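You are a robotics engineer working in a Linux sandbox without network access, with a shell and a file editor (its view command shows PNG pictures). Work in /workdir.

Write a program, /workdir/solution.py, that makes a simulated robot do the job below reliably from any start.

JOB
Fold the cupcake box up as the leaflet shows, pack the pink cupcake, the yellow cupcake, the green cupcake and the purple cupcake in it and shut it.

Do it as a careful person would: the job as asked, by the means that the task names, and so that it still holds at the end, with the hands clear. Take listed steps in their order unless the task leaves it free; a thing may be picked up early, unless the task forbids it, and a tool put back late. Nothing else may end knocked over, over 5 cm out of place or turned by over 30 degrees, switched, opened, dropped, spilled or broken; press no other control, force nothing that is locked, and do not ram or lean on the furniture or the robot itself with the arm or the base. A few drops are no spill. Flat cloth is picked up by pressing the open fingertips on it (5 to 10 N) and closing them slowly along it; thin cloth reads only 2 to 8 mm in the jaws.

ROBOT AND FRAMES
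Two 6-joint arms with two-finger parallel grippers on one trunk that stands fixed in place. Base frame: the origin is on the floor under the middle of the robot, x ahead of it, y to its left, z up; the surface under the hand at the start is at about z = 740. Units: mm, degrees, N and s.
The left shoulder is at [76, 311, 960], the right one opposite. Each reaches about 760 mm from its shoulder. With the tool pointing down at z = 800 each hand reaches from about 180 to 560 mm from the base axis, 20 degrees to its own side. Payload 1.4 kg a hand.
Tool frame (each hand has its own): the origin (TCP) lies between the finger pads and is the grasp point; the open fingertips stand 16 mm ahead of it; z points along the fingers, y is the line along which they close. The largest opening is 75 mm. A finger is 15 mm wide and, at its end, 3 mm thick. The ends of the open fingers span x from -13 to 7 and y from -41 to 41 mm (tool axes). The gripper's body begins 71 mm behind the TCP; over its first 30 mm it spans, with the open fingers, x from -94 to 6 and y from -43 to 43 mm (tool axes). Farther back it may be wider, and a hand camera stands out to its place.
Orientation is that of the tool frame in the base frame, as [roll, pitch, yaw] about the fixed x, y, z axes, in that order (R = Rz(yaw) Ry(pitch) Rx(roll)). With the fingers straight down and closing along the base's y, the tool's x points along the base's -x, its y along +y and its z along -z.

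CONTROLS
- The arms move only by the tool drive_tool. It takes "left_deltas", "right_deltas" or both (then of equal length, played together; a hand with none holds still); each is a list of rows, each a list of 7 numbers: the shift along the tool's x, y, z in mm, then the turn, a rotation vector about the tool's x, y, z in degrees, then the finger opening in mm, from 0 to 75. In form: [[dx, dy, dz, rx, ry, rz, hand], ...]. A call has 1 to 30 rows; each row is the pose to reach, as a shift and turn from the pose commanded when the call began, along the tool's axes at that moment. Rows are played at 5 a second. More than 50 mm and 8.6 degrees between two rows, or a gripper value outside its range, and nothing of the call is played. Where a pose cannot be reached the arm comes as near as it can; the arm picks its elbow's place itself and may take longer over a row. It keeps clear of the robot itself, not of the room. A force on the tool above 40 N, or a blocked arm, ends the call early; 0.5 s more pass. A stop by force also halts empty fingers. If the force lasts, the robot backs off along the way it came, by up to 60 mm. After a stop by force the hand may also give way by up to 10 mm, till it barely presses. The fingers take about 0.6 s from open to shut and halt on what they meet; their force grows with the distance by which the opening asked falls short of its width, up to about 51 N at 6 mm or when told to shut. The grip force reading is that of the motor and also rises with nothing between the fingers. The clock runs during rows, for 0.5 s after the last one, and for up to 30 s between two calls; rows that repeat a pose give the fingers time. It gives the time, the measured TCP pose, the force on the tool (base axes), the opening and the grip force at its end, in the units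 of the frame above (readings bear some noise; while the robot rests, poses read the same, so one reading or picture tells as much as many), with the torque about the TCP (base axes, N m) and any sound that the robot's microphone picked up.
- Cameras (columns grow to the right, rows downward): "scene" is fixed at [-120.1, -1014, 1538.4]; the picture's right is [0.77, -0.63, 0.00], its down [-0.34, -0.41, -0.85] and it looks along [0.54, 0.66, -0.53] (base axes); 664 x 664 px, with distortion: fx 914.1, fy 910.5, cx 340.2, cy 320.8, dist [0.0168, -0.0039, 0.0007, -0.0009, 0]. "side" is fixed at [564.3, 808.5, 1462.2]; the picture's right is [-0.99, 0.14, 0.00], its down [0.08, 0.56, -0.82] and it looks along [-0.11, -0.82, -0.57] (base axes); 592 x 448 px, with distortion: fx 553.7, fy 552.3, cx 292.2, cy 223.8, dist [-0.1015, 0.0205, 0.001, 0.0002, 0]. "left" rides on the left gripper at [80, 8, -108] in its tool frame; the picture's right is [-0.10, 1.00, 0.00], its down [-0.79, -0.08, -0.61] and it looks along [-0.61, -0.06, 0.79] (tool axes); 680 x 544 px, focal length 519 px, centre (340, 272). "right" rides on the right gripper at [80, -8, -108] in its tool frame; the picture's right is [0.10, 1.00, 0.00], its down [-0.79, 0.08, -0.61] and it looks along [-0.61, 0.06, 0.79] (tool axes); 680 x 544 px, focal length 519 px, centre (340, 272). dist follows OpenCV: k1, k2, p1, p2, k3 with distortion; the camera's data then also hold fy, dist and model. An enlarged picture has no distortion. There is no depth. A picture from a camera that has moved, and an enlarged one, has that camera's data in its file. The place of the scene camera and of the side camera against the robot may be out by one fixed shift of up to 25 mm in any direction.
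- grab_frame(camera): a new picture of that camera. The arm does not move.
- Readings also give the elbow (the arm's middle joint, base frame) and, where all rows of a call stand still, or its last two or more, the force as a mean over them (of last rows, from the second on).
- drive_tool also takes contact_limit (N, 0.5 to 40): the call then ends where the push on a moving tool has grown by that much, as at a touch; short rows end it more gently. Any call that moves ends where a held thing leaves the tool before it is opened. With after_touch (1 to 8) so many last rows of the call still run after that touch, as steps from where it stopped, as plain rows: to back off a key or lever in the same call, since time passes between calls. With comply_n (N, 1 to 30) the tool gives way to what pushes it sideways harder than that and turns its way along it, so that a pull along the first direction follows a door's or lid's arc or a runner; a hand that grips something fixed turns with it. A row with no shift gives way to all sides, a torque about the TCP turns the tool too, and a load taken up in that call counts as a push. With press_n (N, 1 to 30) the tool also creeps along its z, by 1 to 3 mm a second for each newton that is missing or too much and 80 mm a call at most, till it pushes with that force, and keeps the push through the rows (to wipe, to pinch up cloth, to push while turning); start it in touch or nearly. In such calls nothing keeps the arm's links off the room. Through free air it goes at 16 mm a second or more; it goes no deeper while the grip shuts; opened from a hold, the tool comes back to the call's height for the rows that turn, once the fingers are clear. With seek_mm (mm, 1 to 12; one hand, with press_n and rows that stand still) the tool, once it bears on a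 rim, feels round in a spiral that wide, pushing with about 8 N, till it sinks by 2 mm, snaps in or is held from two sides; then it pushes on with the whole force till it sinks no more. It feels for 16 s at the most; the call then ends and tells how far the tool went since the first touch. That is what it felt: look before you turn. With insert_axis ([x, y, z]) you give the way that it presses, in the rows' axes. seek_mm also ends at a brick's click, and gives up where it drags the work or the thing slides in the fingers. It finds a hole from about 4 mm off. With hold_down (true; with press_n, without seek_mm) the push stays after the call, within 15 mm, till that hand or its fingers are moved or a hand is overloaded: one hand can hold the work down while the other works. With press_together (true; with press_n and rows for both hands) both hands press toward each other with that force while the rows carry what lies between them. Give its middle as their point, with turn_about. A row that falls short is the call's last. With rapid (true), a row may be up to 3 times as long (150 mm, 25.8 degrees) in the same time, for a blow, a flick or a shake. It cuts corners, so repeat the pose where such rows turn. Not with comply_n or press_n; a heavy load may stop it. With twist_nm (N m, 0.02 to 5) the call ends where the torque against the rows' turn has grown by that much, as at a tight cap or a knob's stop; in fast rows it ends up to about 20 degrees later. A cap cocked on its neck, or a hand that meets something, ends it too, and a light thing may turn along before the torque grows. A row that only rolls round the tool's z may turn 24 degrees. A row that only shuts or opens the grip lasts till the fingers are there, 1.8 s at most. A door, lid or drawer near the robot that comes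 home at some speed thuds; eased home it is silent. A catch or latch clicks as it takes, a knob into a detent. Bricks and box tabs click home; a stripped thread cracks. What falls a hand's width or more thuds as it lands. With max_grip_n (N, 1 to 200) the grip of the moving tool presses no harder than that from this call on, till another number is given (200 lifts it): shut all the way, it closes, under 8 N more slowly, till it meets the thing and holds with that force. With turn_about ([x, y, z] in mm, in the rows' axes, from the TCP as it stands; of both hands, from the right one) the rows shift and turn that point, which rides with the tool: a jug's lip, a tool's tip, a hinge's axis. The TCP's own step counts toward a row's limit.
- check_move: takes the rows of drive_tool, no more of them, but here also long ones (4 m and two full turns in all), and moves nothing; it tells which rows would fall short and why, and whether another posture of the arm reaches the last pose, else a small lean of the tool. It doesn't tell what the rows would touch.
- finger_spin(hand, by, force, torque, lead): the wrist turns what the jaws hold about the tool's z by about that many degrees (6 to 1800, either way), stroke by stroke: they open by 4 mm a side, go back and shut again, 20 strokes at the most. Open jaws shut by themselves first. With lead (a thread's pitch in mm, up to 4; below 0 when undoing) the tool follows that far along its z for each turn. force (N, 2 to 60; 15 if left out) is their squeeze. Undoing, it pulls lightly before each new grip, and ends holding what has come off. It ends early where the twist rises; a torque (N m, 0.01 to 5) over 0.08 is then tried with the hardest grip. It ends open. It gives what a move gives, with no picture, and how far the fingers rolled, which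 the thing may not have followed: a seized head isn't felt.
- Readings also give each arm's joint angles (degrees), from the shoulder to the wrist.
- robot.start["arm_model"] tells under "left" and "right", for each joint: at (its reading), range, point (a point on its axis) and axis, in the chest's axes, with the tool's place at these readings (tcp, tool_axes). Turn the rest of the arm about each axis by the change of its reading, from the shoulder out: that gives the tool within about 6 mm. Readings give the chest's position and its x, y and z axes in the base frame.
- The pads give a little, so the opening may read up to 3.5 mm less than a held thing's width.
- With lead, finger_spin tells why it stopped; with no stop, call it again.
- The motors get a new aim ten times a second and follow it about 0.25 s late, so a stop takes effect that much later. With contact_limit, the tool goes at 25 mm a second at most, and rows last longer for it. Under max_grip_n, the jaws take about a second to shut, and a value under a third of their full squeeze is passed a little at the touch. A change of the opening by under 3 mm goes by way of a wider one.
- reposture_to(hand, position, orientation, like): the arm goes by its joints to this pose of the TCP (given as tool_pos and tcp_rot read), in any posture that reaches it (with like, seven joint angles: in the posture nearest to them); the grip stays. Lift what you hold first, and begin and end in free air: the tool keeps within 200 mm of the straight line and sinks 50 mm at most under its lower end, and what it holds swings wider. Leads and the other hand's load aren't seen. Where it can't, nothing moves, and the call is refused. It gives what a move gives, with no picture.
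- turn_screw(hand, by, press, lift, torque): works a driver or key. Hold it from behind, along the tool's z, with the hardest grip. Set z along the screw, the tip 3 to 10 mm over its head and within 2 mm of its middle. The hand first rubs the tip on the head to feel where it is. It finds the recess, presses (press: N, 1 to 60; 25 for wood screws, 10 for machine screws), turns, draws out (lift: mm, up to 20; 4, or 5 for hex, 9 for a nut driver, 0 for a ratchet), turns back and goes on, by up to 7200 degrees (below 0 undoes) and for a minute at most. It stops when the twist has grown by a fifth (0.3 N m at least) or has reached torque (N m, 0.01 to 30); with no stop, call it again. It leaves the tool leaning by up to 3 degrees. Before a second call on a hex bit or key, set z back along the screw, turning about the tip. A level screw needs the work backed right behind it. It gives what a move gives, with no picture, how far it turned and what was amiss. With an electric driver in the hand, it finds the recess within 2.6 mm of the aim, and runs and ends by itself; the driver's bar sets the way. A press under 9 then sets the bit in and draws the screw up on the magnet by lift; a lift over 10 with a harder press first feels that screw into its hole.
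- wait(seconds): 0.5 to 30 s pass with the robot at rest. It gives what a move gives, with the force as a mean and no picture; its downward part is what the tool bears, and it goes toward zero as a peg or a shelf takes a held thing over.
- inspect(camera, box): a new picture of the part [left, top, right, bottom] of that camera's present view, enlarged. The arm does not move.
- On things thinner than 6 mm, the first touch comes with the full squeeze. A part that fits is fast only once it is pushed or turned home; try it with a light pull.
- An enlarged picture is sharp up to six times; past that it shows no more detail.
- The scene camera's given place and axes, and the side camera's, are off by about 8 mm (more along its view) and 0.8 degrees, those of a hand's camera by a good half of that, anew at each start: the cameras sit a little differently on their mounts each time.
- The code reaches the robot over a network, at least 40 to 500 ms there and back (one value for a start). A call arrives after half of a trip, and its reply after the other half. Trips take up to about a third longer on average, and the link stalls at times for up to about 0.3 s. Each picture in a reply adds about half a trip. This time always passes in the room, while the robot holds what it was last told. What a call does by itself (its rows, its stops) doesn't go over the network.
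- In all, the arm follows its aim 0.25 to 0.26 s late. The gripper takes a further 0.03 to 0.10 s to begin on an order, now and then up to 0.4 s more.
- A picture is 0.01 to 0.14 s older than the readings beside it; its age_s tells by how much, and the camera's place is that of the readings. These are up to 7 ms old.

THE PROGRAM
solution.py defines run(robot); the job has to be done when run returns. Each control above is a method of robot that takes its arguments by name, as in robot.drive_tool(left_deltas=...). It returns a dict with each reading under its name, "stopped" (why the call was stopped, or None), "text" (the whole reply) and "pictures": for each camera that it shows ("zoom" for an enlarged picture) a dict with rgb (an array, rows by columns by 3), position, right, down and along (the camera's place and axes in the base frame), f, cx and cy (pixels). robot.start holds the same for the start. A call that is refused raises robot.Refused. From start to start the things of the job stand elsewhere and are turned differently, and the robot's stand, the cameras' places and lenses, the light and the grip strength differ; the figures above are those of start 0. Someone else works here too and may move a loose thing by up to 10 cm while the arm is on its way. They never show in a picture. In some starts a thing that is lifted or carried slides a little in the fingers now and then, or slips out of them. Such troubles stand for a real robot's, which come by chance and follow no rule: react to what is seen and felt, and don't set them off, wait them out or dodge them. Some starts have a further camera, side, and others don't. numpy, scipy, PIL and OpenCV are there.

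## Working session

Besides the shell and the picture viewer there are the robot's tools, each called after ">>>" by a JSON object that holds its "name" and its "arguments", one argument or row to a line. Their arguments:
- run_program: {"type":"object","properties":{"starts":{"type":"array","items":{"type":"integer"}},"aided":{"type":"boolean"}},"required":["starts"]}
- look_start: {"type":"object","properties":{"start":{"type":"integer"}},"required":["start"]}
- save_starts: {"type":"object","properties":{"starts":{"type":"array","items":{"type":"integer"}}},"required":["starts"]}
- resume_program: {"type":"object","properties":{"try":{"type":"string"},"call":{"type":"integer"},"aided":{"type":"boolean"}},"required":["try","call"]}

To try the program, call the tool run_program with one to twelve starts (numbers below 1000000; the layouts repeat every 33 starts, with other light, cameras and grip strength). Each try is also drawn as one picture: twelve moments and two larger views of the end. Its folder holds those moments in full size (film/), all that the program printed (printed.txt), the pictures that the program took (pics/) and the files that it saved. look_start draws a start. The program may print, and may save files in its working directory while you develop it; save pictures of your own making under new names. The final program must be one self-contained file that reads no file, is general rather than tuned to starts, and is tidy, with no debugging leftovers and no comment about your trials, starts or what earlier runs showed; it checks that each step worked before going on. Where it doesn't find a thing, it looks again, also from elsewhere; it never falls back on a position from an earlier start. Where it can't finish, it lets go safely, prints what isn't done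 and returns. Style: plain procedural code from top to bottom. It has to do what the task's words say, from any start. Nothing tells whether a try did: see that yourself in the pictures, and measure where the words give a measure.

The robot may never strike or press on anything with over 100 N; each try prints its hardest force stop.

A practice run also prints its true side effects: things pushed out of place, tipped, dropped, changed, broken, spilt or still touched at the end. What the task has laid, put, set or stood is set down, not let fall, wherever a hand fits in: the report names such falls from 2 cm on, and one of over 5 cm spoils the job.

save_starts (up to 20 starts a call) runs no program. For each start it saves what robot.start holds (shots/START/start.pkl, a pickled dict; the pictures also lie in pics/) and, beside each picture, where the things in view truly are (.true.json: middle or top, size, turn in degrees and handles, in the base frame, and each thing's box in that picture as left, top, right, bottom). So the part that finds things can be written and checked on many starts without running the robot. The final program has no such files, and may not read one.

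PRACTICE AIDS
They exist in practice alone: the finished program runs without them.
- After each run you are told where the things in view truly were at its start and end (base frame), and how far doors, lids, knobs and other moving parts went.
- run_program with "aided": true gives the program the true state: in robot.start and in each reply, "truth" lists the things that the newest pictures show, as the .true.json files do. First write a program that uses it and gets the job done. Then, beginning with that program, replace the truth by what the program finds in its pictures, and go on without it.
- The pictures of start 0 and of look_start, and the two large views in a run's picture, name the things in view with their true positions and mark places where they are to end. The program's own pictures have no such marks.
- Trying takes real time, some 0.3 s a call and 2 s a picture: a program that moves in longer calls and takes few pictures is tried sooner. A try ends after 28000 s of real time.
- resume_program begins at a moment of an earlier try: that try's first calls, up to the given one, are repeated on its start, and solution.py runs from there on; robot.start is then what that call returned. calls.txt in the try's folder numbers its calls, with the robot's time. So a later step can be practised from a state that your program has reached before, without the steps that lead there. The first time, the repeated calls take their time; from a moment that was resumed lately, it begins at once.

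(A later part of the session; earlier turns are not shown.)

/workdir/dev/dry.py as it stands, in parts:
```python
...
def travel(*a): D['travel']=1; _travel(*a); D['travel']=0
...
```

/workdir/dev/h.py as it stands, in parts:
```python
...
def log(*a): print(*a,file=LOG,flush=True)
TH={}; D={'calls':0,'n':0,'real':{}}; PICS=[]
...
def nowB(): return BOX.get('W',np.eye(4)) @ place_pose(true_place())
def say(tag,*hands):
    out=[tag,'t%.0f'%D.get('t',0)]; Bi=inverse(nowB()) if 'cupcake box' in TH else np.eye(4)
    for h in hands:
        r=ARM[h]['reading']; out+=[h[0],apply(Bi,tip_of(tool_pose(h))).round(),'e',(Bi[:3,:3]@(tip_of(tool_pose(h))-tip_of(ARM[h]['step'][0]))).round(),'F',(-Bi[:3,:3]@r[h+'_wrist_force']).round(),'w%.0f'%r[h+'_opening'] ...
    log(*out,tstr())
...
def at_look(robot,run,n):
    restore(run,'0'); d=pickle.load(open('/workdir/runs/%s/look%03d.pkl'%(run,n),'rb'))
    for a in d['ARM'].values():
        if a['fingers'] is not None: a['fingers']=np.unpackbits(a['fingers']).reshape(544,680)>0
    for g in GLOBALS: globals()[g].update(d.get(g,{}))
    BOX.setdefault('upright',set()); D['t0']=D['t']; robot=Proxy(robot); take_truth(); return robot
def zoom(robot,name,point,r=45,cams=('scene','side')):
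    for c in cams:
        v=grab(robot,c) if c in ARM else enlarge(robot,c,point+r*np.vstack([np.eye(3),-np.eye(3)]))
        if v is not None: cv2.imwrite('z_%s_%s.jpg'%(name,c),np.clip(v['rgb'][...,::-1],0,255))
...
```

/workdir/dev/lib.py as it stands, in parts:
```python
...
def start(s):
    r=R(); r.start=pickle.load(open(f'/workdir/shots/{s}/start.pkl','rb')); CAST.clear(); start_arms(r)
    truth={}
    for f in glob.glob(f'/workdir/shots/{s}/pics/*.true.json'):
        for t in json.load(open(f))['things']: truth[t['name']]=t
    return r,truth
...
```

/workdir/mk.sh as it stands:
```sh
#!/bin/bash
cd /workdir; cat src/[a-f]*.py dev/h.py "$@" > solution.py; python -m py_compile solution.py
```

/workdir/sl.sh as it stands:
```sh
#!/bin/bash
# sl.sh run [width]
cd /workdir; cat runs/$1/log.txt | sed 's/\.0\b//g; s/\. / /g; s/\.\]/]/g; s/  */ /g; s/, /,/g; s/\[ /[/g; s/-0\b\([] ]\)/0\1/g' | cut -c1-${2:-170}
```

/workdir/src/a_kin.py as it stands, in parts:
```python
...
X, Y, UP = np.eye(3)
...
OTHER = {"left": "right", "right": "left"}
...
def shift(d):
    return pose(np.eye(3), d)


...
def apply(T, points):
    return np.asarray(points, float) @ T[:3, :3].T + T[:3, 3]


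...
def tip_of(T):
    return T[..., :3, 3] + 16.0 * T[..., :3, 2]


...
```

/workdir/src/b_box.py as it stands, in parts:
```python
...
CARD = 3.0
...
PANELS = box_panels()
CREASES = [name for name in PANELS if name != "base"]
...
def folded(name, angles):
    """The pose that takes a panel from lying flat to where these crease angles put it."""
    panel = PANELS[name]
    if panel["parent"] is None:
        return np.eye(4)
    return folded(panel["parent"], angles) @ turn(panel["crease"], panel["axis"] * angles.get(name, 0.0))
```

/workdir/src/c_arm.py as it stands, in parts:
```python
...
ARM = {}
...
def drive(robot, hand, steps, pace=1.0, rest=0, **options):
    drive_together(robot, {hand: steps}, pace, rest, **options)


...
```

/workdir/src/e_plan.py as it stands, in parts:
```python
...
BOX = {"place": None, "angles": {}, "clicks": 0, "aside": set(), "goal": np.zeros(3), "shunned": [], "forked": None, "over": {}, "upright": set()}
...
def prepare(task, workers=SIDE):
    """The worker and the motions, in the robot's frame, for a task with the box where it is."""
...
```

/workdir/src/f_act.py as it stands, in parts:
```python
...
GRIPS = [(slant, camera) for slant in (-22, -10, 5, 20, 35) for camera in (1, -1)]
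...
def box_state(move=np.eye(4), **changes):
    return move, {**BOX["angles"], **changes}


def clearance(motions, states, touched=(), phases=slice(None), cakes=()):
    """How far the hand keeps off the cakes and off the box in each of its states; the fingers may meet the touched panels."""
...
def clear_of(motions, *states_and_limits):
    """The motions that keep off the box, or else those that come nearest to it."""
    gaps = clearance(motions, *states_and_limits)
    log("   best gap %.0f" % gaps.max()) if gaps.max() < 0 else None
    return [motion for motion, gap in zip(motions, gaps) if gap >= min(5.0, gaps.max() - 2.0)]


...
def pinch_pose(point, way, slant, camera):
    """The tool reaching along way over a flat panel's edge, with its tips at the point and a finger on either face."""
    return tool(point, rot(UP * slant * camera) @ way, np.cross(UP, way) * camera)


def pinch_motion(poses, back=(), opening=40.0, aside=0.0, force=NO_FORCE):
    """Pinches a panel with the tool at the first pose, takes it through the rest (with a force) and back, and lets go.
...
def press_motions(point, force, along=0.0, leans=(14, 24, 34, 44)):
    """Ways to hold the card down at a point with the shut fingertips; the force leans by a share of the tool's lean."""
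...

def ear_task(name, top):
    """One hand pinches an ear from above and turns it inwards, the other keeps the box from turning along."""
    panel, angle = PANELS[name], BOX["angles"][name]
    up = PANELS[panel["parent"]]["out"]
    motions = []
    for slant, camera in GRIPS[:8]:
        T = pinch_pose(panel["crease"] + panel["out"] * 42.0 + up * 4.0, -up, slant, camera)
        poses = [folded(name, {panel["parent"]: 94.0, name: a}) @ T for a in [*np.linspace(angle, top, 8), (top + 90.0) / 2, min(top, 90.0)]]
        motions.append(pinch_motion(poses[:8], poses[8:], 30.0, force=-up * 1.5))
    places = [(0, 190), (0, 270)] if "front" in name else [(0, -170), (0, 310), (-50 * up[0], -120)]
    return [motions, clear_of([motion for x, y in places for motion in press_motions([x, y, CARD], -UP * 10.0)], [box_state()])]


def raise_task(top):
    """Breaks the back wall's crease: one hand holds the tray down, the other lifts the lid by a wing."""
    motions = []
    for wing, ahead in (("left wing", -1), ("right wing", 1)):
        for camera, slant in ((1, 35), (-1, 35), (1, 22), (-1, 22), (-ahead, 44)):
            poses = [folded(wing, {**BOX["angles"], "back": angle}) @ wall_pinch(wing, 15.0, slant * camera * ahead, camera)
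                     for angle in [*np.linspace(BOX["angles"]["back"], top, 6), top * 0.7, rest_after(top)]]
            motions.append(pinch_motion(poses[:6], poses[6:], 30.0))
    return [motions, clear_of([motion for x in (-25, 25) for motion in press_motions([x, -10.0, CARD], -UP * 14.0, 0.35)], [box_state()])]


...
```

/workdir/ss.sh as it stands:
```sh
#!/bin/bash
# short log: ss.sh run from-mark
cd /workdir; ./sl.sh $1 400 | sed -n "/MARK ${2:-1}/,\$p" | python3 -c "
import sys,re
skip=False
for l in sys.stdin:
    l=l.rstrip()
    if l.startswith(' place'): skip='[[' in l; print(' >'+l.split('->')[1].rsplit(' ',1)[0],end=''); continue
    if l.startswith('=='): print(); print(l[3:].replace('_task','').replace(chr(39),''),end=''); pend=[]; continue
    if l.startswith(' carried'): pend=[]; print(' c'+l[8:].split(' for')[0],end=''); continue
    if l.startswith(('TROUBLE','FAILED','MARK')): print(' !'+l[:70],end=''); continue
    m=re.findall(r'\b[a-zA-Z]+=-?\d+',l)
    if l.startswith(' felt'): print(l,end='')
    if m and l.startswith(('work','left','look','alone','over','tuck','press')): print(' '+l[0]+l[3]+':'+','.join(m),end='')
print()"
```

```bash
cd /workdir && echo "#### 4"; ./sl.sh 084_start4 200 | tail -40 | head -24; echo '#### 11'; ./sl.sh 084_start11 200 | sed -n '/MARK 2/,$p' | head -10;  echo '#### 5'; ./sl.sh 084_start5 200 | sed -n '/MARK 2/,$p' | head -10; echo '#### 7'; ./sl.sh 084_start7 200 | sed -n '/MARK 2/,/MARK 3/p' | grep -E '^(==|take|work| way)'; echo '#### 1'; ./sl.sh 084_start1 200 | sed -n '/MARK 2/,/MARK 3/p' | grep -E '^(==|take|work| way)'
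```

```text
#### 4
take t697 r [86 -118 38] e [1 1 5] F [1 -1 -3] w2 box(497,-277,743,-14 t1) rs=93 B=-3 
work t709 r [57 -48 38] e [-17 -11 7] F [-3 3 -4] w2 l [-2 269 2] e [-2 -1 -3] F [0 1 -10] w0 box(481,-273,742,-17 t0) rfe=147 
left t726 r [46 -78 76] e [-1 0 -4] F [0 0 0] w30 box(485,-273,741,-16 t0) rfe=88 rs=90 
look n23 c289 t738 B=0 
== ear_task ('left front ear',155) t738
 place [474 -280 -17] -> [] 0.2s
 way right [4,183] margin 15
hold t750 l [-3 270 5] e [-3 0 -2] F [1 1 -8] w0 box(485,-273,742,-16 t0) 
near t761 r [-81 -120 36] e [2 -1 3] F [1 0 0] w30 box(485,-273,741,-16 t0) 
take t763 r [-84 -119 35] e [-1 1 2] F [0 1 -2] w2 box(485,-273,742,-16 t0) ls=94 
work t775 r [-59 -45 35] e [11 -6 3] F [-1 2 -2] w2 l [-5 270 5] e [-3 1 -2] F [1 -1 -10] w0 box(497,-275,742,-14 t1) lfe=153 ls=92 
left t792 r [-40 -79 76] e [-1 -2 -4] F [0 0 1] w30 box(496,-275,742,-14 t0) lfe=91 ls=89 
look n24 c308 t805 
== ear_task ('left back ear',155) t805
 place [485 -282 -15] -> [] 0.4s
 way right [1,216] margin 15
hold t820 l [-2 313 1] e [-2 3 -4] F [-1 0 -10] w0 
near t826 r [-81 120 37] e [2 1 4] F [0 0 0] w30 
take t827 r [-85 119 35] e [0 -1 2] F [1 1 -1] w2 box(500,-276,744,-13 t2) ls=92 
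work t840 r [-68 123 37] e [-13 5 5] F [-1 0 0] w2 l [-264 -78 -1] e [-11 -4 -7] F [2 0 -6] w0 box(358,-131,741,-160 t1) ls=88 lbe=9 
left t856 r [-63 136 76] e [1 0 -2] F [0 0 1] w30 box(318,-181,661,-118 t45) rs=89 ls=87 lbe=-2 
 ODD ['heard: thud']
Traceback (most recent call last):
 File "solution.py",line 1979,in go
#### 11
MARK 2 call 244 t568 {'drive_tool': (151,366),'grab_frame': (53,44),'inspect': (32,30),'wait': (8,68)} cpu 40
== ear_task ('right front ear',155) t568
 place [402 -196 -45] -> [] 0.2s
 way right [6,185] margin 13
hold t582 l [-5 270 0] e [-4 0 -4] F [1 0 -10] w0 box(392,-203,746,-46 t3) L=0 
near t587 r [85 -117 36] e [-2 2 2] F [0 1 0] w30 
take t588 r [86 -118 36] e [-2 1 2] F [1 0 -2] w3 box(391,-202,744,-46 t2) rs=98 
work t600 r [58 -56 36] e [-36 -19 4] F [-1 3 -12] w3 l [-16 263 4] e [0 5 -1] F [-2 0 -6] w0 box(380,-173,753,-56 t8) F=8 L=-3 P=7 rfe=130 rs=77 
left t616 r [62 -77 74] e [-4 3 -4] F [-1 -2 1] w30 box(387,-189,742,-51 t0) F=1 B=0 L=0 P=1 rfe=78 rs=74 
look n21 c265 t634 rbe=-17 
#### 5
MARK 2 call 293 t668 {'drive_tool': (183,465),'grab_frame': (62,55),'inspect': (40,42),'wait': (8,66)} cpu 50
== ear_task ('left back ear',155) t668
 place [371 -113 165] -> [] 0.7s
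 way right [6,58] margin 16
hold t683 l [2 -172 0] e [3 -2 -4] F [1 0 -10] w0 box(387,-106,741,165 t0) 
near t688 r [-82 117 35] e [1 -3 2] F [-1 -1 -1] w30 box(387,-106,742,165 t0) 
take t690 r [-79 118 36] e [0 -3 2] F [-1 0 -2] w2 box(389,-107,742,166 t0) ls=94 
work t702 r [-53 54 39] e [35 21 7] F [-1 -2 -8] w3 l [19 -164 1] e [-9 -13 -3] F [2 2 -5] w0 box(375,-86,744,148 t2) F=-6 T=2 ls=81 lbe=128 I=3 
left t718 r [-63 78 74] e [2 -2 -4] F [-1 -1 0] w30 box(389,-94,742,154 t0) F=0 T=0 lbe=77 I=0 
look n25 c313 t734 box(387,-95,742,155 t0) 
#### 7
== ear_task ('left back ear',155) t827
 way right [4,277] margin 15
take t846 r [-81 118 36] e [1 -1 2] F [-1 0 -1] w2 box(454,-243,741,150 t0) ls=93 
work t857 r [-52 53 34] e [17 11 3] F [-1 -5 -4] w2 l [55 -114 1] e [-2 -10 -4] F [0 3 -9] w0 box(453,-231,741,143 t0) ls=91 lbe=139 
== ear_task ('left back ear',155) t885
 way right [4,280] margin 13
take t905 r [-30 86 32] e [-1 1 2] F [0 0 -1] w2 box(455,-233,742,145 t0) ls=90 
work t909 r [-55 42 31] e [1 2 0] F [2 1 -1] w2 l [54 -121 2] e [3 -1 -3] F [0 -1 -10] w0 box(453,-233,742,144 t1) F=-3 T=2 ls=93 lbe=152 
== ear_task ('right front ear',155) t940
 way right [0] margin 16
take t950 r [-75 -37 36] e [-2 -1 1] F [1 1 -2] w2 box(453,-235,741,144 t0) ls=92 
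work t953 r [-75 -36 38] e [0 1 3] F [0 -1 -1] w2 box(445,-44,742,136 t0) 
 way left [1,22] margin 16
take t982 l [91 -114 36] e [1 3 2] F [-1 0 0] w2 box(447,-45,745,135 t2) rs=94 
work t994 l [60 -43 28] e [-5 -7 -4] F [-1 0 2] w2 r [-3 190 3] e [-4 -2 -2] F [1 0 -10] w0 box(451,-48,742,133 t0) rfe=151 rs=92 B=-2 
== ear_task ('right back ear',155) t1021
 way left [17] margin 16
take t1030 l [79 -36 38] e [0 0 3] F [-2 0 -2] w2 box(453,-51,742,134 t0) 
work t1032 l [79 -36 38] e [-6 1 3] F [2 0 -1] w2 box(455,-48,741,149 t0) 
 way left [0,187] margin 14
take t1053 l [89 119 36] e [-2 -2 2] F [0 0 -2] w2 box(460,-50,744,148 t2) rbe=-17 B=3 
work t1064 l [49 115 39] e [7 10 8] F [4 2 -1] w2 r [308 65 1] e [7 55 -4] F [1 -5 -10] w0 box(280,-13,743,-89 t1) rs=89 rbe=34 ls=86 lbe=89 
== ear_task ('right back ear',155) t1092
 way right [27] margin 16
take t1104 r [74 33 38] e [0 1 3] F [-2 0 -1] w2 box(282,-3,742,-94 t0) rs=92 
work t1107 r [77 37 37] e [-3 -1 2] F [-1 1 -1] w2 box(406,-34,742,-134 t0) 
 way right [0,47] margin 15
take t1138 r [79 119 35] e [-3 1 1] F [-1 0 0] w2 box(409,-32,742,-133 t0) rs=92 
work t1150 r [57 40 35] e [-11 5 3] F [0 -1 0] w2 l [-3 -171 4] e [-3 2 -1] F [1 0 -10] w0 box(414,-29,742,-131 t0) rbe=152 B=1 
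== ear_task ('left front ear',155) t1179
 way left [1] margin 16
take t1188 l [-76 -37 36] e [0 0 1] F [1 1 -1] w2 box(413,-31,742,-131 t0) rs=90 ls=92 
work t1191 l [-76 -38 38] e [2 0 3] F [0 -1 0] w2 box(446,-5,742,-165 t1) 
 way left [5,43] margin 11
take t1210 l [-83 -117 36] e [2 1 3] F [-2 2 -2] w2 box(444,-5,741,-164 t0) ls=92 
work t1222 l [-53 -51 35] e [18 -13 4] F [-2 6 -4] w3 r [0 192 4] e [-1 4 -1] F [0 -1 -11] w0 box(435,-10,742,-161 t0) lfe=144 
== ear_task ('left front ear',155) t1248
 way left [1] margin 16
take t1255 l [-75 -35 37] e [-1 1 2] F [1 -1 -1] w2 box(438,-12,742,-160 t0) ls=92 
work t1257 l [-76 -38 37] e [3 2 2] F [-1 0 -1] w2 box(445,-7,742,-165 t0) 
 way left [5,43] margin 11
take t1279 l [-32 -83 33] e [0 -1 3] F [0 -1 -1] w2 box(447,-8,742,-165 t0) 
work t1284 l [-53 -43 32] e [4 -1 0] F [0 0 -1] w2 r [-2 190 5] e [-1 2 -1] F [-1 -1 -9] w0 box(446,-9,745,-165 t2) F=2 B=-10 lfe=152 ls=92 L=8 
#### 1
== ear_task ('right back ear',155) t974
 way right [1] margin 16
take t986 r [-73 -37 37] e [-4 -1 2] F [2 -1 0] w2 box(400,-476,741,-151 t0) ls=94 
work t988 r [-74 -38 37] e [-1 0 2] F [1 -1 0] w2 box(389,-409,742,-166 t0) 
 way right [4,74] margin 13
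take t1023 r [95 113 35] e [0 -1 1] F [1 0 -1] w2 box(389,-405,742,-166 t1) rs=94 F=-2 
work t1036 r [57 42 33] e [-8 6 1] F [0 -2 0] w2 l [2 -171 6] e [3 0 1] F [0 0 -11] w0 box(395,-404,742,-164 t0) rs=92 rbe=152 F=0 L=2 
== ear_task ('left back ear',155) t1066
 way right [5] margin 16
take t1080 r [-73 -33 38] e [-3 1 3] F [1 0 -2] w2 box(399,-402,741,-164 t0) ls=93 
work t1083 r [-73 -35 38] e [-5 1 3] F [1 -1 -1] w2 box(395,-329,741,164 t0) 
 way right [4,78] margin 12
take t1116 r [-85 118 35] e [0 -1 2] F [0 1 -2] w2 box(395,-329,743,164 t1) F=-3 I=2 ls=93 
work t1128 r [-53 46 34] e [15 9 3] F [1 -5 -3] w2 l [2 -170 3] e [3 0 -1] F [-1 1 -11] w0 box(386,-326,742,161 t0) F=0 L=3 lbe=146 ls=91 
== ear_task ('left front ear',155) t1158
 way right [0] margin 16
take t1169 r [-74 -36 38] e [-3 -1 3] F [2 0 -2] w2 box(389,-327,742,161 t0) ls=92 
work t1173 r [-73 -38 39] e [1 -1 4] F [-1 -2 -2] w2 box(394,-49,742,164 t0) 
 way left [3,46] margin 12
take t1204 l [-80 -122 36] e [2 -1 2] F [-1 0 0] w2 box(394,-50,743,163 t1) B=-3 L=2 ls=92 
work t1217 l [-50 -39 36] e [6 1 4] F [-2 1 -1] w2 r [0 192 1] e [0 2 -3] F [0 0 -8] w0 box(394,-49,742,164 t1) lfe=154 
== ear_task ('right front ear',155) t1248
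 way left [18] margin 16
take t1258 l [81 -34 38] e [0 1 3] F [-1 0 0] w2 box(400,-51,742,164 t0) 
work t1262 l [82 -31 36] e [-1 1 1] F [-1 -1 -1] w2 box(482,-13,742,133 t0) 
 way left [1,15] margin 11
take t1295 l [100 -113 36] e [1 1 2] F [-2 0 -1] w2 box(487,-17,742,132 t0) 
work t1308 l [61 -39 37] e [-13 -6 6] F [-4 -1 0] w2 r [1 196 2] e [0 2 -2] F [1 0 -9] w0 box(495,-22,743,129 t1) rfe=151 
```

```bash
cd /workdir && cat src/c_arm.py
```

```text
# ---------------------------------------------------------------- moving the arms

STIFFNESS = np.array([80.0, 80.0, 80.0, 10.0, 10.0, 10.0])  # N m per radian
OPEN = 75.0
NO_FORCE = np.zeros(3)
ROLLS = np.array([rot(UP * angle) for angle in range(-120, 121, 20)])
ARM = {}
CAMERAS = {}  # the first picture of each camera


class Trouble(Exception):
    """A step did not go as it should."""


def step(T, opening, force=NO_FORCE, finger=0.0):
    """A tool pose and opening, with the force to exert at the tips' middle or (finger +-1) at one tip."""
    return T, float(opening), np.asarray(force, float), float(finger)


def moved(B, steps):
    return [step(B @ T, opening, B[:3, :3] @ force, finger) for T, opening, force, finger in steps]


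def read_pose(reading, hand):
    R = Rotation.from_euler("xyz", reading[hand + "_tcp_rot"], degrees=True).as_matrix()
    return pose(R, reading[hand + "_tool_pos"])


def camera_pose(picture):
    return pose(np.stack([picture["right"], picture["down"], picture["along"]], 1), picture["position"])


def start_arms(robot):
    CAMERAS.update(robot.start["pictures"])
    for hand in SIDE:
        T = read_pose(robot.start, hand)
        mount = inverse(T) @ camera_pose(CAMERAS[hand])
        ARM[hand] = {"aim": T, "step": step(T, OPEN), "reading": robot.start, "offsets": np.zeros(6),
                     "base": np.eye(4), "given mount": mount, "mount": mount, "fingers": None, "watches": None}


def joints_at(hand, T):
    return joint_angles(hand, inverse(ARM[hand]["base"]) @ T)


def corrected(hand, T):
    """The true pose for a pose as it is read."""
    return ARM[hand]["base"] @ chain(hand, joint_angles(hand, T) + ARM[hand]["offsets"])[0]


# Balls (tool x, y, z) that cover the camera and the gripper, and the radii of these and of the arm's balls.
HULL = np.array([[88.0, 0.0, -118.0], [-44.0, 0.0, -115.0], [-80.0, 55.0, -80.0], [-80.0, -55.0, -80.0],
                 [-5.0, 35.0, -80.0], [-5.0, -35.0, -80.0], [-12.0, 0.0, -40.0]])
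RADII = np.array([28.0, 42.0, 20.0, 20.0, 16.0, 16.0, 22.0, 58.0, 42.0, 48.0, 36.0, 42.0, 58.0, 42.0])


def arm_balls(hand, q):
    """The middles of the balls that cover an arm, from the hand to the shoulder."""
    T, points, axes = chain(hand, q)
    root, elbow, wrist, swivel = (points[..., i, :] for i in range(1, 5))
    knee = elbow * 0.75 + wrist * 0.25 + np.cross(wrist - elbow, axes[..., 2, :]) * 0.18
    links = [swivel + 38.0 * SIDE[hand] * axes[..., 4, :], swivel, wrist * 1.05 - elbow * 0.05, (wrist + knee) / 2,
             knee, elbow, elbow * 0.6 + root * 0.4]
    hull = HULL @ np.swapaxes(T[..., :3, :3], -1, -2) + T[..., None, :3, 3]
    return np.concatenate([hull, np.stack(links, -2)], -2)


def joint_margin(hand, q):
    """How far joint angles are from their limits (degrees), and the arm from the robot's shoulder plate (in 2 mm)."""
    balls = arm_balls(hand, q)[..., :10, :]
    plate = np.hypot(np.maximum(balls[..., 0] - 165.0, 0.0), np.maximum(balls[..., 2] - 920.0, 0.0)) - RADII[:10]
    return np.minimum(np.minimum(q - LOW, HIGH - q).min(-1), np.minimum(q[..., 2] - 26.0, plate.min(-1)) / 2)


def reach_margin(hand, T):
    q = joints_at(hand, T)
    return np.minimum(joint_margin(hand, q), (arm_balls(hand, q)[..., 2] - RADII - TABLE_Z).min(-1))


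def arms_gap(left, right):
    """The least distance between the arms, for two sets of their balls."""
    distances = np.linalg.norm(left.reshape(-1, len(RADII), 1, 1, 3) - right.reshape(-1, len(RADII), 3), axis=-1)
    return (distances - RADII[:, None, None] - RADII).min()


def tool_pose(hand):
    return corrected(hand, read_pose(ARM[hand]["reading"], hand))


def jaw_gap(hand):
    return ARM[hand]["reading"][hand + "_opening"]


def give(hand, target):
    """How far each joint gives way under the force of a step (or of arrays of steps)."""
    T, opening, force, finger = target
    T, points, axes = chain(hand, joints_at(hand, T))
    contact = tip_of(T) + T[..., :3, 1] * np.asarray(finger * opening / 2)[..., None]
    return np.degrees((np.cross(axes, contact[..., None, :] - points) * force[..., None, :]).sum(-1) / 1000.0 / STIFFNESS)


def aim_for(hand, target):
    """The pose to command: the joints are springs, so a force is asked for by aiming beyond the contact."""
    return chain(hand, joints_at(hand, target[0]) + give(hand, target) - ARM[hand]["offsets"])[0]


def blend(a, b, t):
    return step(between(a[0], b[0], t), *(u * (1 - t) + v * t for u, v in zip(a[1:], b[1:])))


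def stay_clear(robot, hand, others):
    """Swings a hand that only watches further out, if it is in the way of these poses of the other."""
    if ARM[hand]["watches"] is not None:
        balls = arm_balls(hand, joint_angles(hand, ARM[hand]["aim"]))
        if arms_gap(balls, arm_balls(OTHER[hand], joint_angles(OTHER[hand], others))) < 50.0:
            spot = np.array([140.0, 540.0 * SIDE[hand], 1000.0])
            travel(robot, hand, step(tool(spot, -UP, shoulder(hand) - spot), OPEN))
            ARM[hand]["watches"] = spot


def drive_together(robot, plans, pace=1.0, rest=0, **options):
    """Takes each hand through its steps; pace 1 is as fast as rows may go, and rest rows follow at the end."""
    rows = [{hand: (ARM[hand]["aim"], ARM[hand]["step"]) for hand in plans}]
    for targets in zip(*plans.values()):
        last = rows[-1]
        moves = [inverse(last[hand][0]) @ aim_for(hand, target) for hand, target in zip(plans, targets)]
        size = max(max(np.linalg.norm(D[:3, 3]) / 42.0, np.linalg.norm(rot_vector(D[:3, :3])) / 7.2) for D in moves)
        count = math.ceil(max(size, 0.01) / pace)
        for i in range(count):
            steps = {hand: blend(last[hand][1], target, (i + 1) / count) for hand, target in zip(plans, targets)}
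            rows.append({hand: (aim_for(hand, steps[hand]), steps[hand]) for hand in plans})
    rows += [rows[-1]] * rest
    for hand in plans:
        stay_clear(robot, OTHER[hand], np.array([row[hand][0] for row in rows]))
    for first in range(1, len(rows), 24):
        part = rows[first:first + 24]
        for hand in plans:
            deltas = [(inverse(ARM[hand]["aim"]) @ row[hand][0], row[hand][1][1]) for row in part]
            options[hand + "_deltas"] = [[*D[:3, 3].tolist(), *rot_vector(D[:3, :3]).tolist(), opening] for D, opening in deltas]
            ARM[hand]["aim"], ARM[hand]["step"] = part[-1][hand]
            ARM[hand]["watches"] = None
        try:
            reading = robot.drive_tool(**options)
        except robot.Refused as refusal:
            reading = {**robot.wait(seconds=0.5), "stopped": str(refusal)}
        for arm in ARM.values():
            arm["reading"] = reading
        BOX["clicks"] += reading["text"].count("click")
        if reading["stopped"] or "would meet" in reading["text"] or "out of reach" in reading["text"]:
            for hand, arm in ARM.items():
                arm["aim"], arm["step"] = read_pose(reading, hand), step(tool_pose(hand), arm["step"][1])
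            raise Trouble("an arm was held up: %s" % (reading["stopped"] or "it fell short"))


def drive(robot, hand, steps, pace=1.0, rest=0, **options):
    drive_together(robot, {hand: steps}, pace, rest, **options)


def raised(hand, T, height):
    """The pose with its tips at least this high, turned as far as the joints' limits demand."""
    for _ in range(3):
        T = shift(UP * max(0.0, TABLE_Z + height - tip_of(T)[2])) @ T
        T = ARM[hand]["base"] @ chain(hand, np.clip(joints_at(hand, T), LOW + [6, 6, 26, 6, 6, 6], HIGH - 6.0))[0]
    return T


def route(hand, start, end, height):
    """Poses from start up to a height, across by the joints, and to above end."""
    a, b = (joints_at(hand, raised(hand, T, height)) for T in (start, end))
    count = max(1, math.ceil(np.abs(b - a).max() / 20.0))
    return [raised(hand, ARM[hand]["base"] @ chain(hand, a + (b - a) * i / count)[0], height) for i in range(count + 1)]


def travel(robot, hand, target):
    T, opening = ARM[hand]["step"][:2]
    poses = route(hand, T, target[0], max(120.0, box_points(BOX["angles"])[:, 2].max() + 45.0))
    drive(robot, hand, [step(poses[0], opening)] + [step(P, target[1]) for P in poses[1:]] + [target])


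def aimed(hand, eye, target):
    """Tool poses whose camera stands at the eye and sees the target just above the gap between the fingers."""
    along = unit(target - eye)
    right = unit(np.cross(X + UP, along))
    return pose(np.stack([right, np.cross(along, right), along], 1) @ ROLLS @ rot(-X * 14.0), eye) @ inverse(ARM[hand]["mount"])


def parked(hand, target):
    """A high pose on the hand's own side that looks at the target and, if it can be, hides it from no fixed camera."""
    poses = np.vstack([aimed(hand, np.array([x, y * SIDE[hand], z]), target)
                       for x in (210.0, 270.0, 330.0) for y in (400.0, 480.0, 560.0) for z in (1060.0, 1100.0, 1140.0, 1180.0)])
    balls, tips = arm_balls(hand, joints_at(hand, poses)), tip_of(poses)
    merit = 40.0 * np.minimum(reach_margin(hand, poses), 6.0) + tips[:, 2] + 3.0 * np.minimum(tips[:, 2], TABLE_Z + 270.0)
    merit += 2.0 * np.minimum(tips[:, 1] * SIDE[hand], 340.0)
    for camera in CAMERAS.keys() - ARM.keys():
        sight = unit(CAMERAS[camera]["position"] - target)
        merit += (np.linalg.norm(np.cross(balls - target, sight), axis=-1) - RADII).min(1).clip(0.0, 170.0) / 2
    return raised(hand, poses[merit.argmax()], 0.0)


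def park(robot, hand, target=None):
    """Takes a hand out of the way, where it looks at the target, or else at the box."""
    if target is None:
        target = apply(place_pose(BOX["place"]), box_points(BOX["angles"]).mean(0))
    if ARM[hand]["watches"] is None or np.linalg.norm(ARM[hand]["watches"] - target) > 70.0:
        travel(robot, hand, step(parked(hand, target), OPEN))
        ARM[hand]["watches"] = target
```

```bash
cd /workdir && for s in 1 7 13; do echo "#### $s"; ./ss.sh 084_start$s 3 | cut -c1-230; done; ./sl.sh 084_start13 170 | sed -n '/MARK 5/,$p' | grep -v '^ place\|^ way' | tail -32
```

```text
#### 1
 !MARK 3 call 516 t1340 {'drive_tool': (333,940),'grab_frame': (93,91),'
tilt (front,32) t1340 > [[360,0,180]] c 1 [372 -2 179] wk:B=-2,F=32 lt:B=0,F=15
roll () t1429 > [[440,-80,195]] c 1 [448 -78 -166] felt -1.5 wk:F=90,T=64,I=25,lfe=97 an:F=88,T=95,I=48,lfe=90,ls=90 an:F=90,T=71,I=109 an:T=76,I=105 an:I=103
rim (-76,25) t1515 > [[440,-40,-165]] c 1 [448 -46 -166] lt:lbe=86 !MARK 4 call 597 t1552 {'drive_tool': (388,1054),'grab_frame': (105,100
tilt (right wing,55) t1552 > [[480,-40,-165]] c 1 [485 -41 -166] wk:rw=48,I=86 lt:rw=25,T=93
fold (right wing,104) t1618 > [] wk:rw=99 lt:rw=57
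squeeze (right wing,172) t1656 > [[520,40,-210]] lt:T=91 c 1 [522 38 150] wk:rw=158 lt:rw=94
tilt (left wing,55) t1715 > [[400,-280,315]] c 1 [471 -119 -128] c 1 [399 -273 -46] wk:lw=50 lt:rw=91,lw=27
fold (left wing,104) t1816 > [] wk:lw=101 lt:lw=58
squeeze (left wing,172) t1847 > [[360,-320,-30]] c 1 [367 -320 -30] wk:lw=157 lt:lw=94
tilt (flap,55) t1898 > [[480,-400,15]] c 1 [481 -397 14] wk:L=3,P=54 lt:L=0,P=29
fold (flap,95) t1974 > [] wk:P=94 lt:P=47
raise (50,) t1998 > [[400,-120,15]] c 1 [408 -125 14] wk:L=7 lt:lbe=87 lk:B=14,L=-1
bend () t2083 > [[440,-120,15]] c 1 [445 -125 14] wk:L=27 lt:L=11 lk:B=42 !MARK 5 call 835 t2161 {'drive_tool': (545,1364),'grab_frame': (141,127
shut () t2161 > [[400,0,150]] c 1 [404 -12 148] lk:T=90 !MARK 6 call 917 t2365 {'drive_tool': (602,1460),'grab_frame': (156,138
shut () t2365 > [] or:B=90,L=53,lbe=90 tk:B=87,L=84,P=92 ps:L=95,P=85
rim (-71,8) t2427 > [] !MARK 7 call 946 t2445 {'drive_tool': (622,1505),'grab_frame': (160,141
#### 7
 !MARK 3 call 548 t1312 {'drive_tool': (359,919),'grab_frame': (96,74),'
tilt (front,32) t1312 > [] wk:F=32,B=-2 lt:F=15,B=0
roll () t1353 > [[440,-80,-165]] c 1 [446 -77 -164] felt -1.5 wk:F=90,T=75,I=12 an:F=88,T=96,I=42,ls=90 an:F=90,T=71,I=109 an:rs=90,T=73,I=107 an:T=76,I=103
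rim (-76,25) t1427 > [] !MARK 4 call 608 t1444 {'drive_tool': (401,995),'grab_frame': (104,78),
tilt (right wing,55) t1444 > [[480,-80,-165]] c 1 [481 -81 -164] wk:rw=48 lt:rw=25
fold (right wing,104) t1502 > [] wk:rw=101,L=-2 lt:rw=58,L=0
squeeze (right wing,172) t1536 > [[520,40,-210]] c 1 [521 35 151] wk:rw=159 lt:rw=95
tilt (left wing,55) t1590 > [[520,0,105],[560,-80,15]] c 1 [531 -5 106] c 1 [564 -75 16] wk:lw=47 lt:lw=25
fold (left wing,104) t1678 > [] felt 0.5 wk:lw=95 lt:lw=54
squeeze (left wing,172) t1708 > [[560,-80,30]] lt:T=90 c 1 [560 -73 30] wk:lw=154 lt:lw=92
squeeze (left wing,172) t1755 > [] wk:lw=158 lt:lw=98
tilt (flap,55) t1788 > [[560,-200,30]] c 1 [563 -189 31] wk:L=4,P=51 lt:L=0,P=27
fold (flap,95) t1850 > [] wk:P=93 lt:P=46
raise (50,) t1873 > [[440,-80,0]] c 1 [450 -84 1] wk:L=8 lk:B=13,L=-1
bend () t1940 > [[440,-160,15]] c 1 [448 -158 16] wk:L=26 lt:L=10 lk:B=41 !MARK 5 call 859 t2018 {'drive_tool': (566,1283),'grab_frame': (142,99)
shut () t2018 > [[400,-40,150]] c 1 [402 -37 150] !MARK 6 call 939 t2184 {'drive_tool': (622,1362),'grab_frame': (156,107
shut () t2184 > [] or:T=88,B=90,L=59 tk:B=87,L=87,P=91 ps:L=95,P=85
rim (-71,8) t2241 > [] !MARK 7 call 968 t2256 {'drive_tool': (642,1401),'grab_frame': (160,109
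#### 13
 !MARK 3 call 434 t1100 {'drive_tool': (279,809),'grab_frame': (81,80),'
tilt (front,32) t1100 > [[360,0,180]] c 1 [355 -6 -180] wk:F=32 lt:F=15
roll () t1160 > [[400,-40,-180]] c 1 [397 -38 -180] felt -3.7 wk:F=90,T=72,I=17 an:T=97,I=43,lfe=90 an:T=72,B=2,I=108 an:T=76,I=103
rim (-76,25) t1236 > [] !MARK 4 call 501 t1254 {'drive_tool': (324,902),'grab_frame': (91,88),'
tilt (right wing,55) t1254 > [[560,120,-195]] c 1 [561 117 165] wk:rw=47 lt:rw=25
fold (right wing,104) t1321 > [] felt -0.6 wk:rw=102 lt:rw=58
squeeze (right wing,172) t1355 > [[560,80,150]] c 1 [564 79 150] wk:rw=154 lt:rw=92
squeeze (right wing,172) t1408 > [] wk:rw=164 lt:rw=98
tilt (left wing,55) t1445 > [[480,-40,45],[520,-80,0]] c 1 [488 -48 47] wk:T=93 c 1 [524 -79 0] wk:lw=51 lt:L=-1,lw=27 lk:rbe=88
fold (left wing,104) t1548 > [] wk:lw=102 lt:lw=59
squeeze (left wing,172) t1577 > [[480,-200,15]] c 1 [485 -192 16] wk:lw=155 lt:lw=92
tilt (flap,55) t1633 > [[480,-320,15]] c 1 [489 -318 15] wk:L=1,P=54 lt:L=-1,P=29 lk:lbe=86
fold (flap,95) t1716 > [] wk:P=95 lt:P=47
raise (50,) t1742 > [[360,-120,15]] c 1 [369 -122 15] wk:L=10 lk:B=11,L=-1
bend () t1812 > [[360,-280,0]] c 1 [368 -278 0] wk:T=91,lbe=90,L=25 lt:B=41,lbe=88 lk:rbe=89,L=10 !MARK 5 call 760 t1894 {'drive_tool': (497,1219),'grab_frame': (129,115
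shut () t1894 > [[440,-160,90],[400,-80,165]] c 1 [448 -156 89] c 1 [396 -75 164] !MARK 6 call 851 t2109 {'drive_tool': (560,1321),'grab_frame': (145,127
shut () t2109 > [[400,-80,165]] c 1 [401 -79 165] or:B=90,lbe=90,L=55 tk:B=87,L=85,P=92 ps:L=91,P=88
rim (-71,8) t2185 > [] !MARK 7 call 888 t2203 {'drive_tool': (584,1370),'grab_frame': (151,131
over t2046 l [-67 -428 17] e [4 1 -9] F [0 0 1] w41 gr(570,323,769 t1) 
over t2054 l [-34 -27 80] e [-1 -2 -1] F [-3 1 1] w41 gr(436,-53,831 t1) 
down t2058 l [-30 -28 13] e [3 -3 0] F [-1 2 -2] w41 gr(433,-50,765 t1) 
look n66 c834 t2067 
 transfer yellow [260 340 740] [371.8 -43.3 743 ] left 0 margin 12
 miss [0.2 0.5 0 ]
at t2080 l [243 -360 11] e [-1 1 1] F [0 0 -1] w75 
grip t2085 l [244 -359 10] e [0 2 0] F [-1 0 -1] w41 
over t2087 l [244 -359 24] e [1 2 -2] F [0 0 1] w41 ye(253,342,775 t0) 
over t2096 l [33 -25 84] e [-2 -1 3] F [-1 1 0] w41 ye(376,-37,833 t1) 
down t2100 l [33 -26 15] e [-1 -1 2] F [0 -1 -3] w41 ye(376,-36,765 t1) 
look n68 c851 t2109 
MARK 6 call 851 t2109 {'drive_tool': (560,1321),'grab_frame': (145,127),'inspect': (122,117),'wait': (24,157)} cpu 113
== shut_task () t2109
near t2117 l [75 -35 38] e [-2 0 3] F [-1 -1 -1] w40 
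take t2119 l [74 -35 37] e [-2 1 2] F [-2 -1 -3] w2 box(398,-69,742,166 t0) 
work t2121 l [74 -35 38] e [-1 0 3] F [-2 0 -1] w2 box(401,-72,742,166 t1) pi(359,-99,766 t1) ye(380,-39,766 t1) gr(437,-53,765 t1) pu(424,-117,765 t1) 
left t2123 l [76 -54 76] e [2 -1 -5] F [-1 -1 0] w40 box(401,-72,741,166 t0) 
look n69 c861 t2126 
 carried 1 [401 -79 165] for [400 -80 165]
hold t2136 l [0 -88 47] e [0 -1 2] F [-3 1 -1] w0 
over t2158 r [0 62 67] e [0 -2 2] F [0 0 -1] w62 box(402,-70,741,166 t0) B=90 lbe=90 L=55 ye(381,-35,764 t0) gr(439,-49,764 t0) 
reach t2161 l [1 -85 151] e [0 -1 2] F [1 0 0] w0 
tuck t2170 r [0 59 54] e [0 -3 0] F [0 0 -3] w60 l [-2 -83 70] e [1 2 -3] F [-2 0 0] w0 box(401,-68,741,167 t0) B=87 L=85 P=92 pu(424,-113,764 t0) 
press t2176 r [0 62 110] e [1 1 -3] F [-1 -1 0] w74 box(398,-74,741,167 t0) L=91 P=88 ye(377,-39,764 t0) gr(435,-52,764 t0) pu(422,-119,764 t0) 
look n70 c878 t2185 
== rim_task (-71,8) t2185
near t2195 r [4 -72 55] e [4 -1 -3] F [0 1 -8] w0 
work t2195 r [4 -72 55] e [4 -1 -3] F [0 1 -8] w0 
left t2199 r [2 -70 120] e [2 1 -4] F [-1 0 1] w0 
look n71 c888 t2203 
MARK 7 call 888 t2203 {'drive_tool': (584,1370),'grab_frame': (151,131),'inspect': (128,122),'wait': (25,158)} cpu 115
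```

View /workdir/runs/084_start13/film.png

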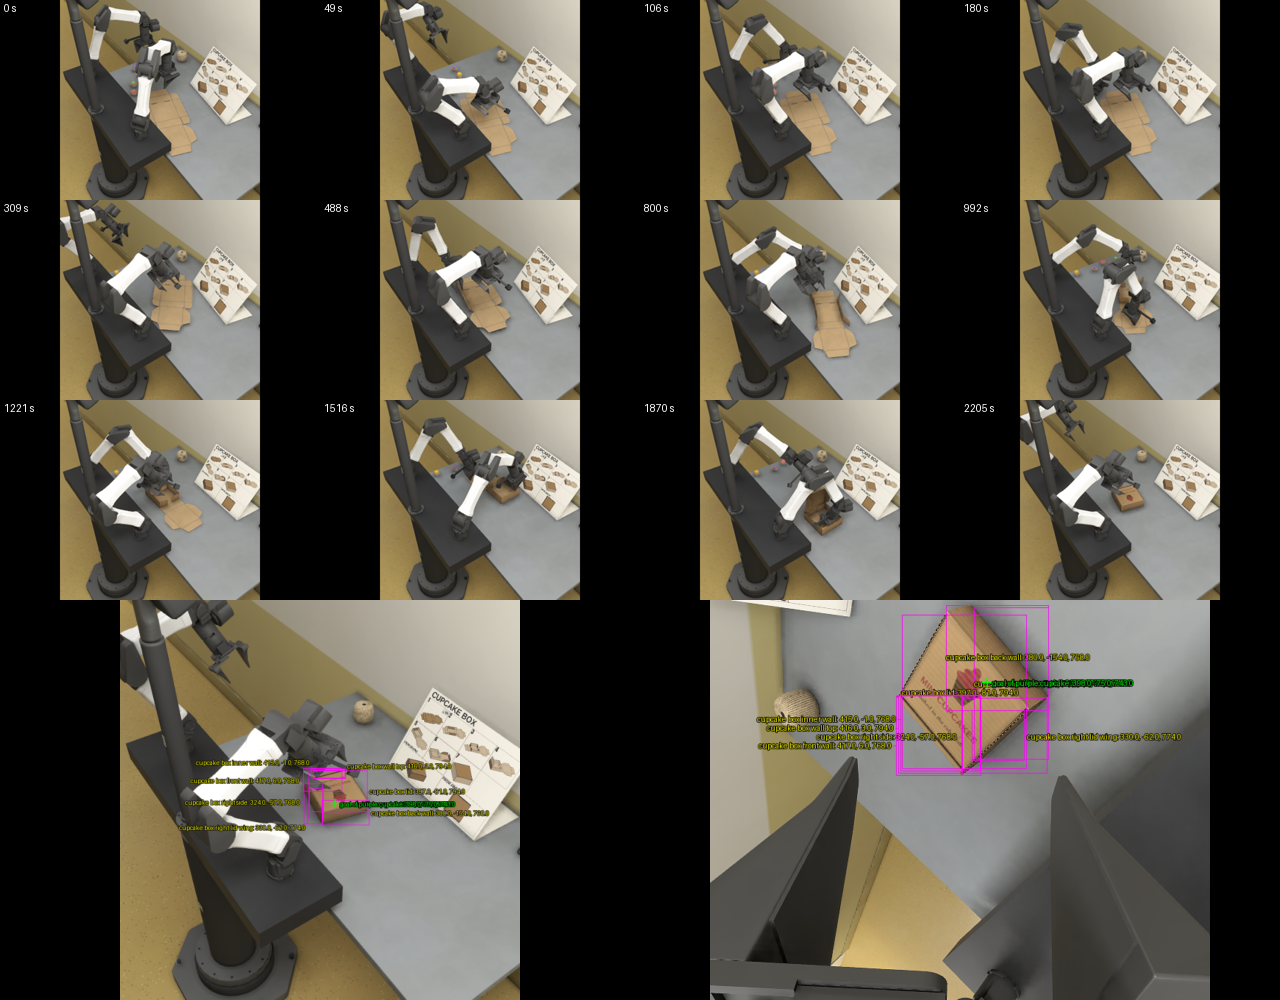

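```bash
cd /workdir && cat dev/lib.py dev/e20.py; cat > dev/t14.py <<'E'
import sys; sys.path.insert(0,'/workdir/dev')
from lib import *
import lib
start(0)
BOX['angles']=dict.fromkeys(CREASES,0.0); BOX['angles'].update({'left side':92,'right side':92}); BOX['place']=np.array([400.,-100,0])
for name in [n for n in CREASES if n.endswith('ear')]:
    BOX['angles'][name]=-17
    m=ear_task(name,155.)[0]
    mm=[[ [mo[3][-1]] ] for mo in m]
    print(name, clearance(mm,[box_state(**{name:155.,PANELS[name]['parent']:94.})],[name]).round(1))
    BOX['angles'][name]=0
E
python dev/t14.py
```

```text
import glob, pickle, json, sys, time
exec(''.join(open(f).read() for f in sorted(glob.glob('/workdir/src/[a-f]*.py'))))
np.set_printoptions(precision=1, suppress=True, linewidth=220)
def log(*a): pass
D={}
class R: pass
def start(s):
    r=R(); r.start=pickle.load(open(f'/workdir/shots/{s}/start.pkl','rb')); CAST.clear(); start_arms(r)
    truth={}
    for f in glob.glob(f'/workdir/shots/{s}/pics/*.true.json'):
        for t in json.load(open(f))['things']: truth[t['name']]=t
    return r,truth
def save(name,ims,cols):
    h=max(i.shape[0] for i in ims); w=max(i.shape[1] for i in ims)
    out=np.zeros((h*((len(ims)+cols-1)//cols),w*cols,3),np.uint8)
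    for k,i in enumerate(ims): out[k//cols*h:k//cols*h+i.shape[0],k%cols*w:k%cols*w+i.shape[1]]=np.clip(i,0,255) if i.ndim==3 else np.clip(i,0,255)[...,None]
    cv2.imwrite(name,out[...,::-1])
look=truth_look
def lm(length,top,grip,lean,co,push):
    def at(angle, gap=0.0, height=0.0, push=0.0, down=0.0):
        return finger_step(ray(angle) * (length + 3.0 + gap) + UP * (height - 1.2), lean-co*angle, grip, 0.0, -ray(angle) * push - UP * down)
    arc=[at(a,push=push) for a in [0,6.4,12.8,17,21]]
    return [[at(0.0, 12.0, 50.0)], [at(0.0, 12.0), at(0.0, 12.0, down=5.0), at(0.0, push=push+2, down=5.0)], [], arc, arc[-2:0:-1]+[at(3,push=3),at(2,12),at(0,12,30)], [at(26),at(26,20),at(0,20,50)]]
def run(robot):
    robot=at_look(robot,'073_start1',13)
    hand,(above,near,take,work,leave),help=prepare(lever_task('left side')); helper=OTHER[hand]
    travel(robot,helper,help[0][0]); drive(robot,helper,help[0][1:],0.6); drive(robot,helper,help[1],0.2)
    travel(robot,hand,above[0])
    for grip in [(20,1),(6,1),(30,1)]:
      for lean,co,push in [(-8,0,5),(-14,0,5),(-20,0,5),(-8,0,7),(-14,0,7)]:
        take_truth(); F=place_pose(BOX['place'])@crease_frame('left side') @ turn(NO_FORCE, UP * 180.0)
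        m=framed(F,lm(206.5,12,grip,lean,co,push))
        try:
            drive(robot,hand,m[0],0.6); drive(robot,hand,m[1],0.18); drive(robot,hand,m[3],.25); t=TH['cupcake box']['tilt']
            say(str((grip,lean,co,push,t)),hand); drive(robot,hand,m[4] if t>5 else m[5],0.3)
        except Trouble as e: log(e); return
right front ear [ 5.4  4.   3.7  6.5 -2.5  8.9 -5.   9.7]
right back ear [ 4.   5.4  6.5  3.7  8.9 -2.5  9.7 -5. ]
left front ear [ 4.   5.4  6.5  3.7  8.9 -2.5  9.7 -5. ]
left back ear [ 5.4  4.   3.7  6.5 -2.5  8.9 -5.   9.7]
```

```bash
cd /workdir && python - <<'E'
import re
s=open('src/f_act.py').read()
old=s[s.index("def ear_task"):s.index("def raise_task")]
new='''def ear_task(name, top, lift=6.0):
    """One hand pinches an ear from above, lifts it clear of the flat card and turns it; the other keeps the box from turning along."""
    panel, angle = PANELS[name], BOX["angles"][name]
    up = PANELS[panel["parent"]]["out"]
    states = [(angle, 0.0), *((a, lift) for a in np.linspace(angle, top, 8)), ((top + 90.0) / 2, lift), (min(top, 90.0), 0.0)]
    motions = []
    for slant, camera in GRIPS:
        T = pinch_pose(panel["crease"] + panel["out"] * 42.0 + up * 4.0, -up, slant, camera)
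        poses = [shift(UP * height) @ folded(name, {panel["parent"]: 94.0, name: a}) @ T for a, height in states]
        motions.append(pinch_motion(poses[:9], poses[9:], 30.0, force=-up * 1.5))
    places = [(0, 190), (0, 270)] if "front" in name else [(0, -170), (0, 310), (-50 * up[0], -120)]
    return [clear_of(motions, [box_state()], [name], slice(3, 4)),
            clear_of([motion for x, y in places for motion in press_motions([x, y, CARD], -UP * 10.0)], [box_state()])]


'''
open('src/f_act.py','w').write(s.replace(old,new))
E
cat > dev/e21.py <<'E'
look=truth_look
LIFT=0.0
def run(robot):
    robot=at_look(robot,'084_start4',24)
    task=ear_task('left back ear',155.,LIFT); log(len(task[0]))
    Bi=np.eye(4)
    task[1]=[m for m in task[1] if tip_of(m[1][0][0])[1]>300]
    hand,(above,near,take,work,leave),help=prepare(task); helper=OTHER[hand]
    travel(robot,helper,help[0][0]); drive(robot,helper,help[0][1:],0.6); drive(robot,helper,help[1],0.2); say('hold',helper)
    travel(robot,hand,above[0]); drive(robot,hand,near,.18); drive(robot,hand,take,.2,rest=3); say('take',hand)
    for w in work:
        drive(robot,hand,[w],0.5); say(str(ARM[hand]['reading'][hand+'_moment']),hand,helper)
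        if abs(TH['cupcake box']['yaw']+14)>25: zoom(robot,'a',apply(nowB(),[-76,100,10]),60); break
E
./mk.sh dev/e21.py
```

```text
(no output)
```

>>> {"name": "resume_program", "arguments": {
  "try": "084_start4",
  "call": 308,
  "aided": true
}}

```text
start 4: the program ran to its end; ended at 843 s after 15 calls; force stops 0; side effects: cake box flap is still touched; cake box left back ear is still touched; picture: runs/085_start4/film.png
truly, at the start (base frame, mm): cupcake box middle [532.0, -214.0, 741.0], turned 167.0 degrees; pink cupcake middle [487.0, 117.0, 761.0], turned 62.0 degrees; cupcake box inside top [532.0, -215.0, 743.0], turned 167.0 degrees; yellow cupcake middle [640.0, 244.0, 761.0], turned 156.0 degrees; green cupcake middle [624.0, 85.0, 761.0], turned 104.0 degrees; purple cupcake middle [463.0, 33.0, 761.0], turned 130.0 degrees; cupcake box right front ear middle [455.0, -86.0, 741.0], turned to -0.0 degrees (shut 90.0, open 0.0); cupcake box right side middle [432.0, -191.0, 741.0], turned to -0.0 degrees (shut 90.0, open 0.0); cupcake box right back ear middle [408.0, -296.0, 741.0], turned to 0.0 degrees (shut 90.0, open 0.0); cupcake box inner wall middle [569.0, -50.0, 741.0], turned to -0.0 degrees (shut 90.0, open 0.0); cupcake box wall top middle [563.0, -79.0, 741.0], turned to -0.0 degrees (shut 90.0, open 0.0); cupcake box front wall middle [556.0, -108.0, 741.0], turned to -0.0 degrees (shut 90.0, open 0.0); cupcake box back wall middle [509.0, -319.0, 741.0], turned to -0.0 degrees (shut 90.0, open 0.0); cupcake box right lid wing middle [395.0, -403.0, 741.0], turned to 0.0 degrees (shut 90.0, open 0.0)
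truly, at the end (base frame, mm): cupcake box middle [498.0, -278.0, 742.0], turned -18.0 degrees; pink cupcake middle [488.0, 341.0, 761.0], turned 11.0 degrees; cupcake box inside top [498.0, -276.0, 744.0], turned -18.0 degrees; yellow cupcake middle [557.0, 344.0, 761.0], turned 156.0 degrees; green cupcake middle [580.0, 264.0, 761.0], turned 115.0 degrees; purple cupcake middle [509.0, 261.0, 761.0], turned 60.0 degrees; cupcake box left back ear middle [457.0, -209.0, 768.0], turned to 149.2 degrees (shut 90.0, open 0.0); cupcake box lid flap middle [595.0, 16.0, 741.0], turned to 0.0 degrees (shut 90.0, open 0.0); cupcake box left side middle [426.0, -254.0, 769.0], turned to 91.9 degrees (shut 90.0, open 0.0); cupcake box back wall middle [532.0, -175.0, 742.0], turned to 0.7 degrees (shut 90.0, open 0.0); cupcake box lid middle [564.0, -77.0, 742.0], turned to -0.2 degrees (shut 90.0, open 0.0); cupcake box left front ear middle [430.0, -337.0, 768.0], turned to 91.1 degrees (shut 90.0, open 0.0); cupcake box left lid wing middle [477.0, -45.0, 742.0], turned to 1.1 degrees (shut 90.0, open 0.0); cupcake box right side middle [571.0, -302.0, 769.0], turned to 89.3 degrees (shut 90.0, open 0.0); cupcake box right back ear middle [613.0, -204.0, 768.0], turned to -17.8 degrees (shut 90.0, open 0.0); cupcake box right lid wing middle [653.0, -103.0, 742.0], turned to 1.0 degrees (shut 90.0, open 0.0)
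truly, parts that move: cupcake box right front ear turns from 90 (shut) to 0 (open) degrees: -0 at the start, -38.7 to 147.3 on the way, 87.8 at the end; cupcake box right side turns from 90 (shut) to 0 (open) degrees: -0 at the start, -0.1 to 151.3 on the way, 89.3 at the end; cupcake box right back ear turns from 90 (shut) to 0 (open) degrees: 0 at the start, -39.1 to 2 on the way, -17.8 at the end; cupcake box inner wall turns from 90 (shut) to 0 (open) degrees: -0 at the start, -0 to 1 on the way, 0.9 at the end; cupcake box wall top turns from 90 (shut) to 0 (open) degrees: -0 at the start, -0 to 2.1 on the way, 1.3 at the end; cupcake box front wall turns from 90 (shut) to 0 (open) degrees: -0 at the start, -3.9 to 1.9 on the way, -0 at the end; cupcake box back wall turns from 90 (shut) to 0 (open) degrees: -0 at the start, -2.6 to 15.8 on the way, 0.7 at the end; cupcake box right lid wing turns from 90 (shut) to 0 (open) degrees: 0 at the start, 0 to 1.4 on the way, 1 at the end
```

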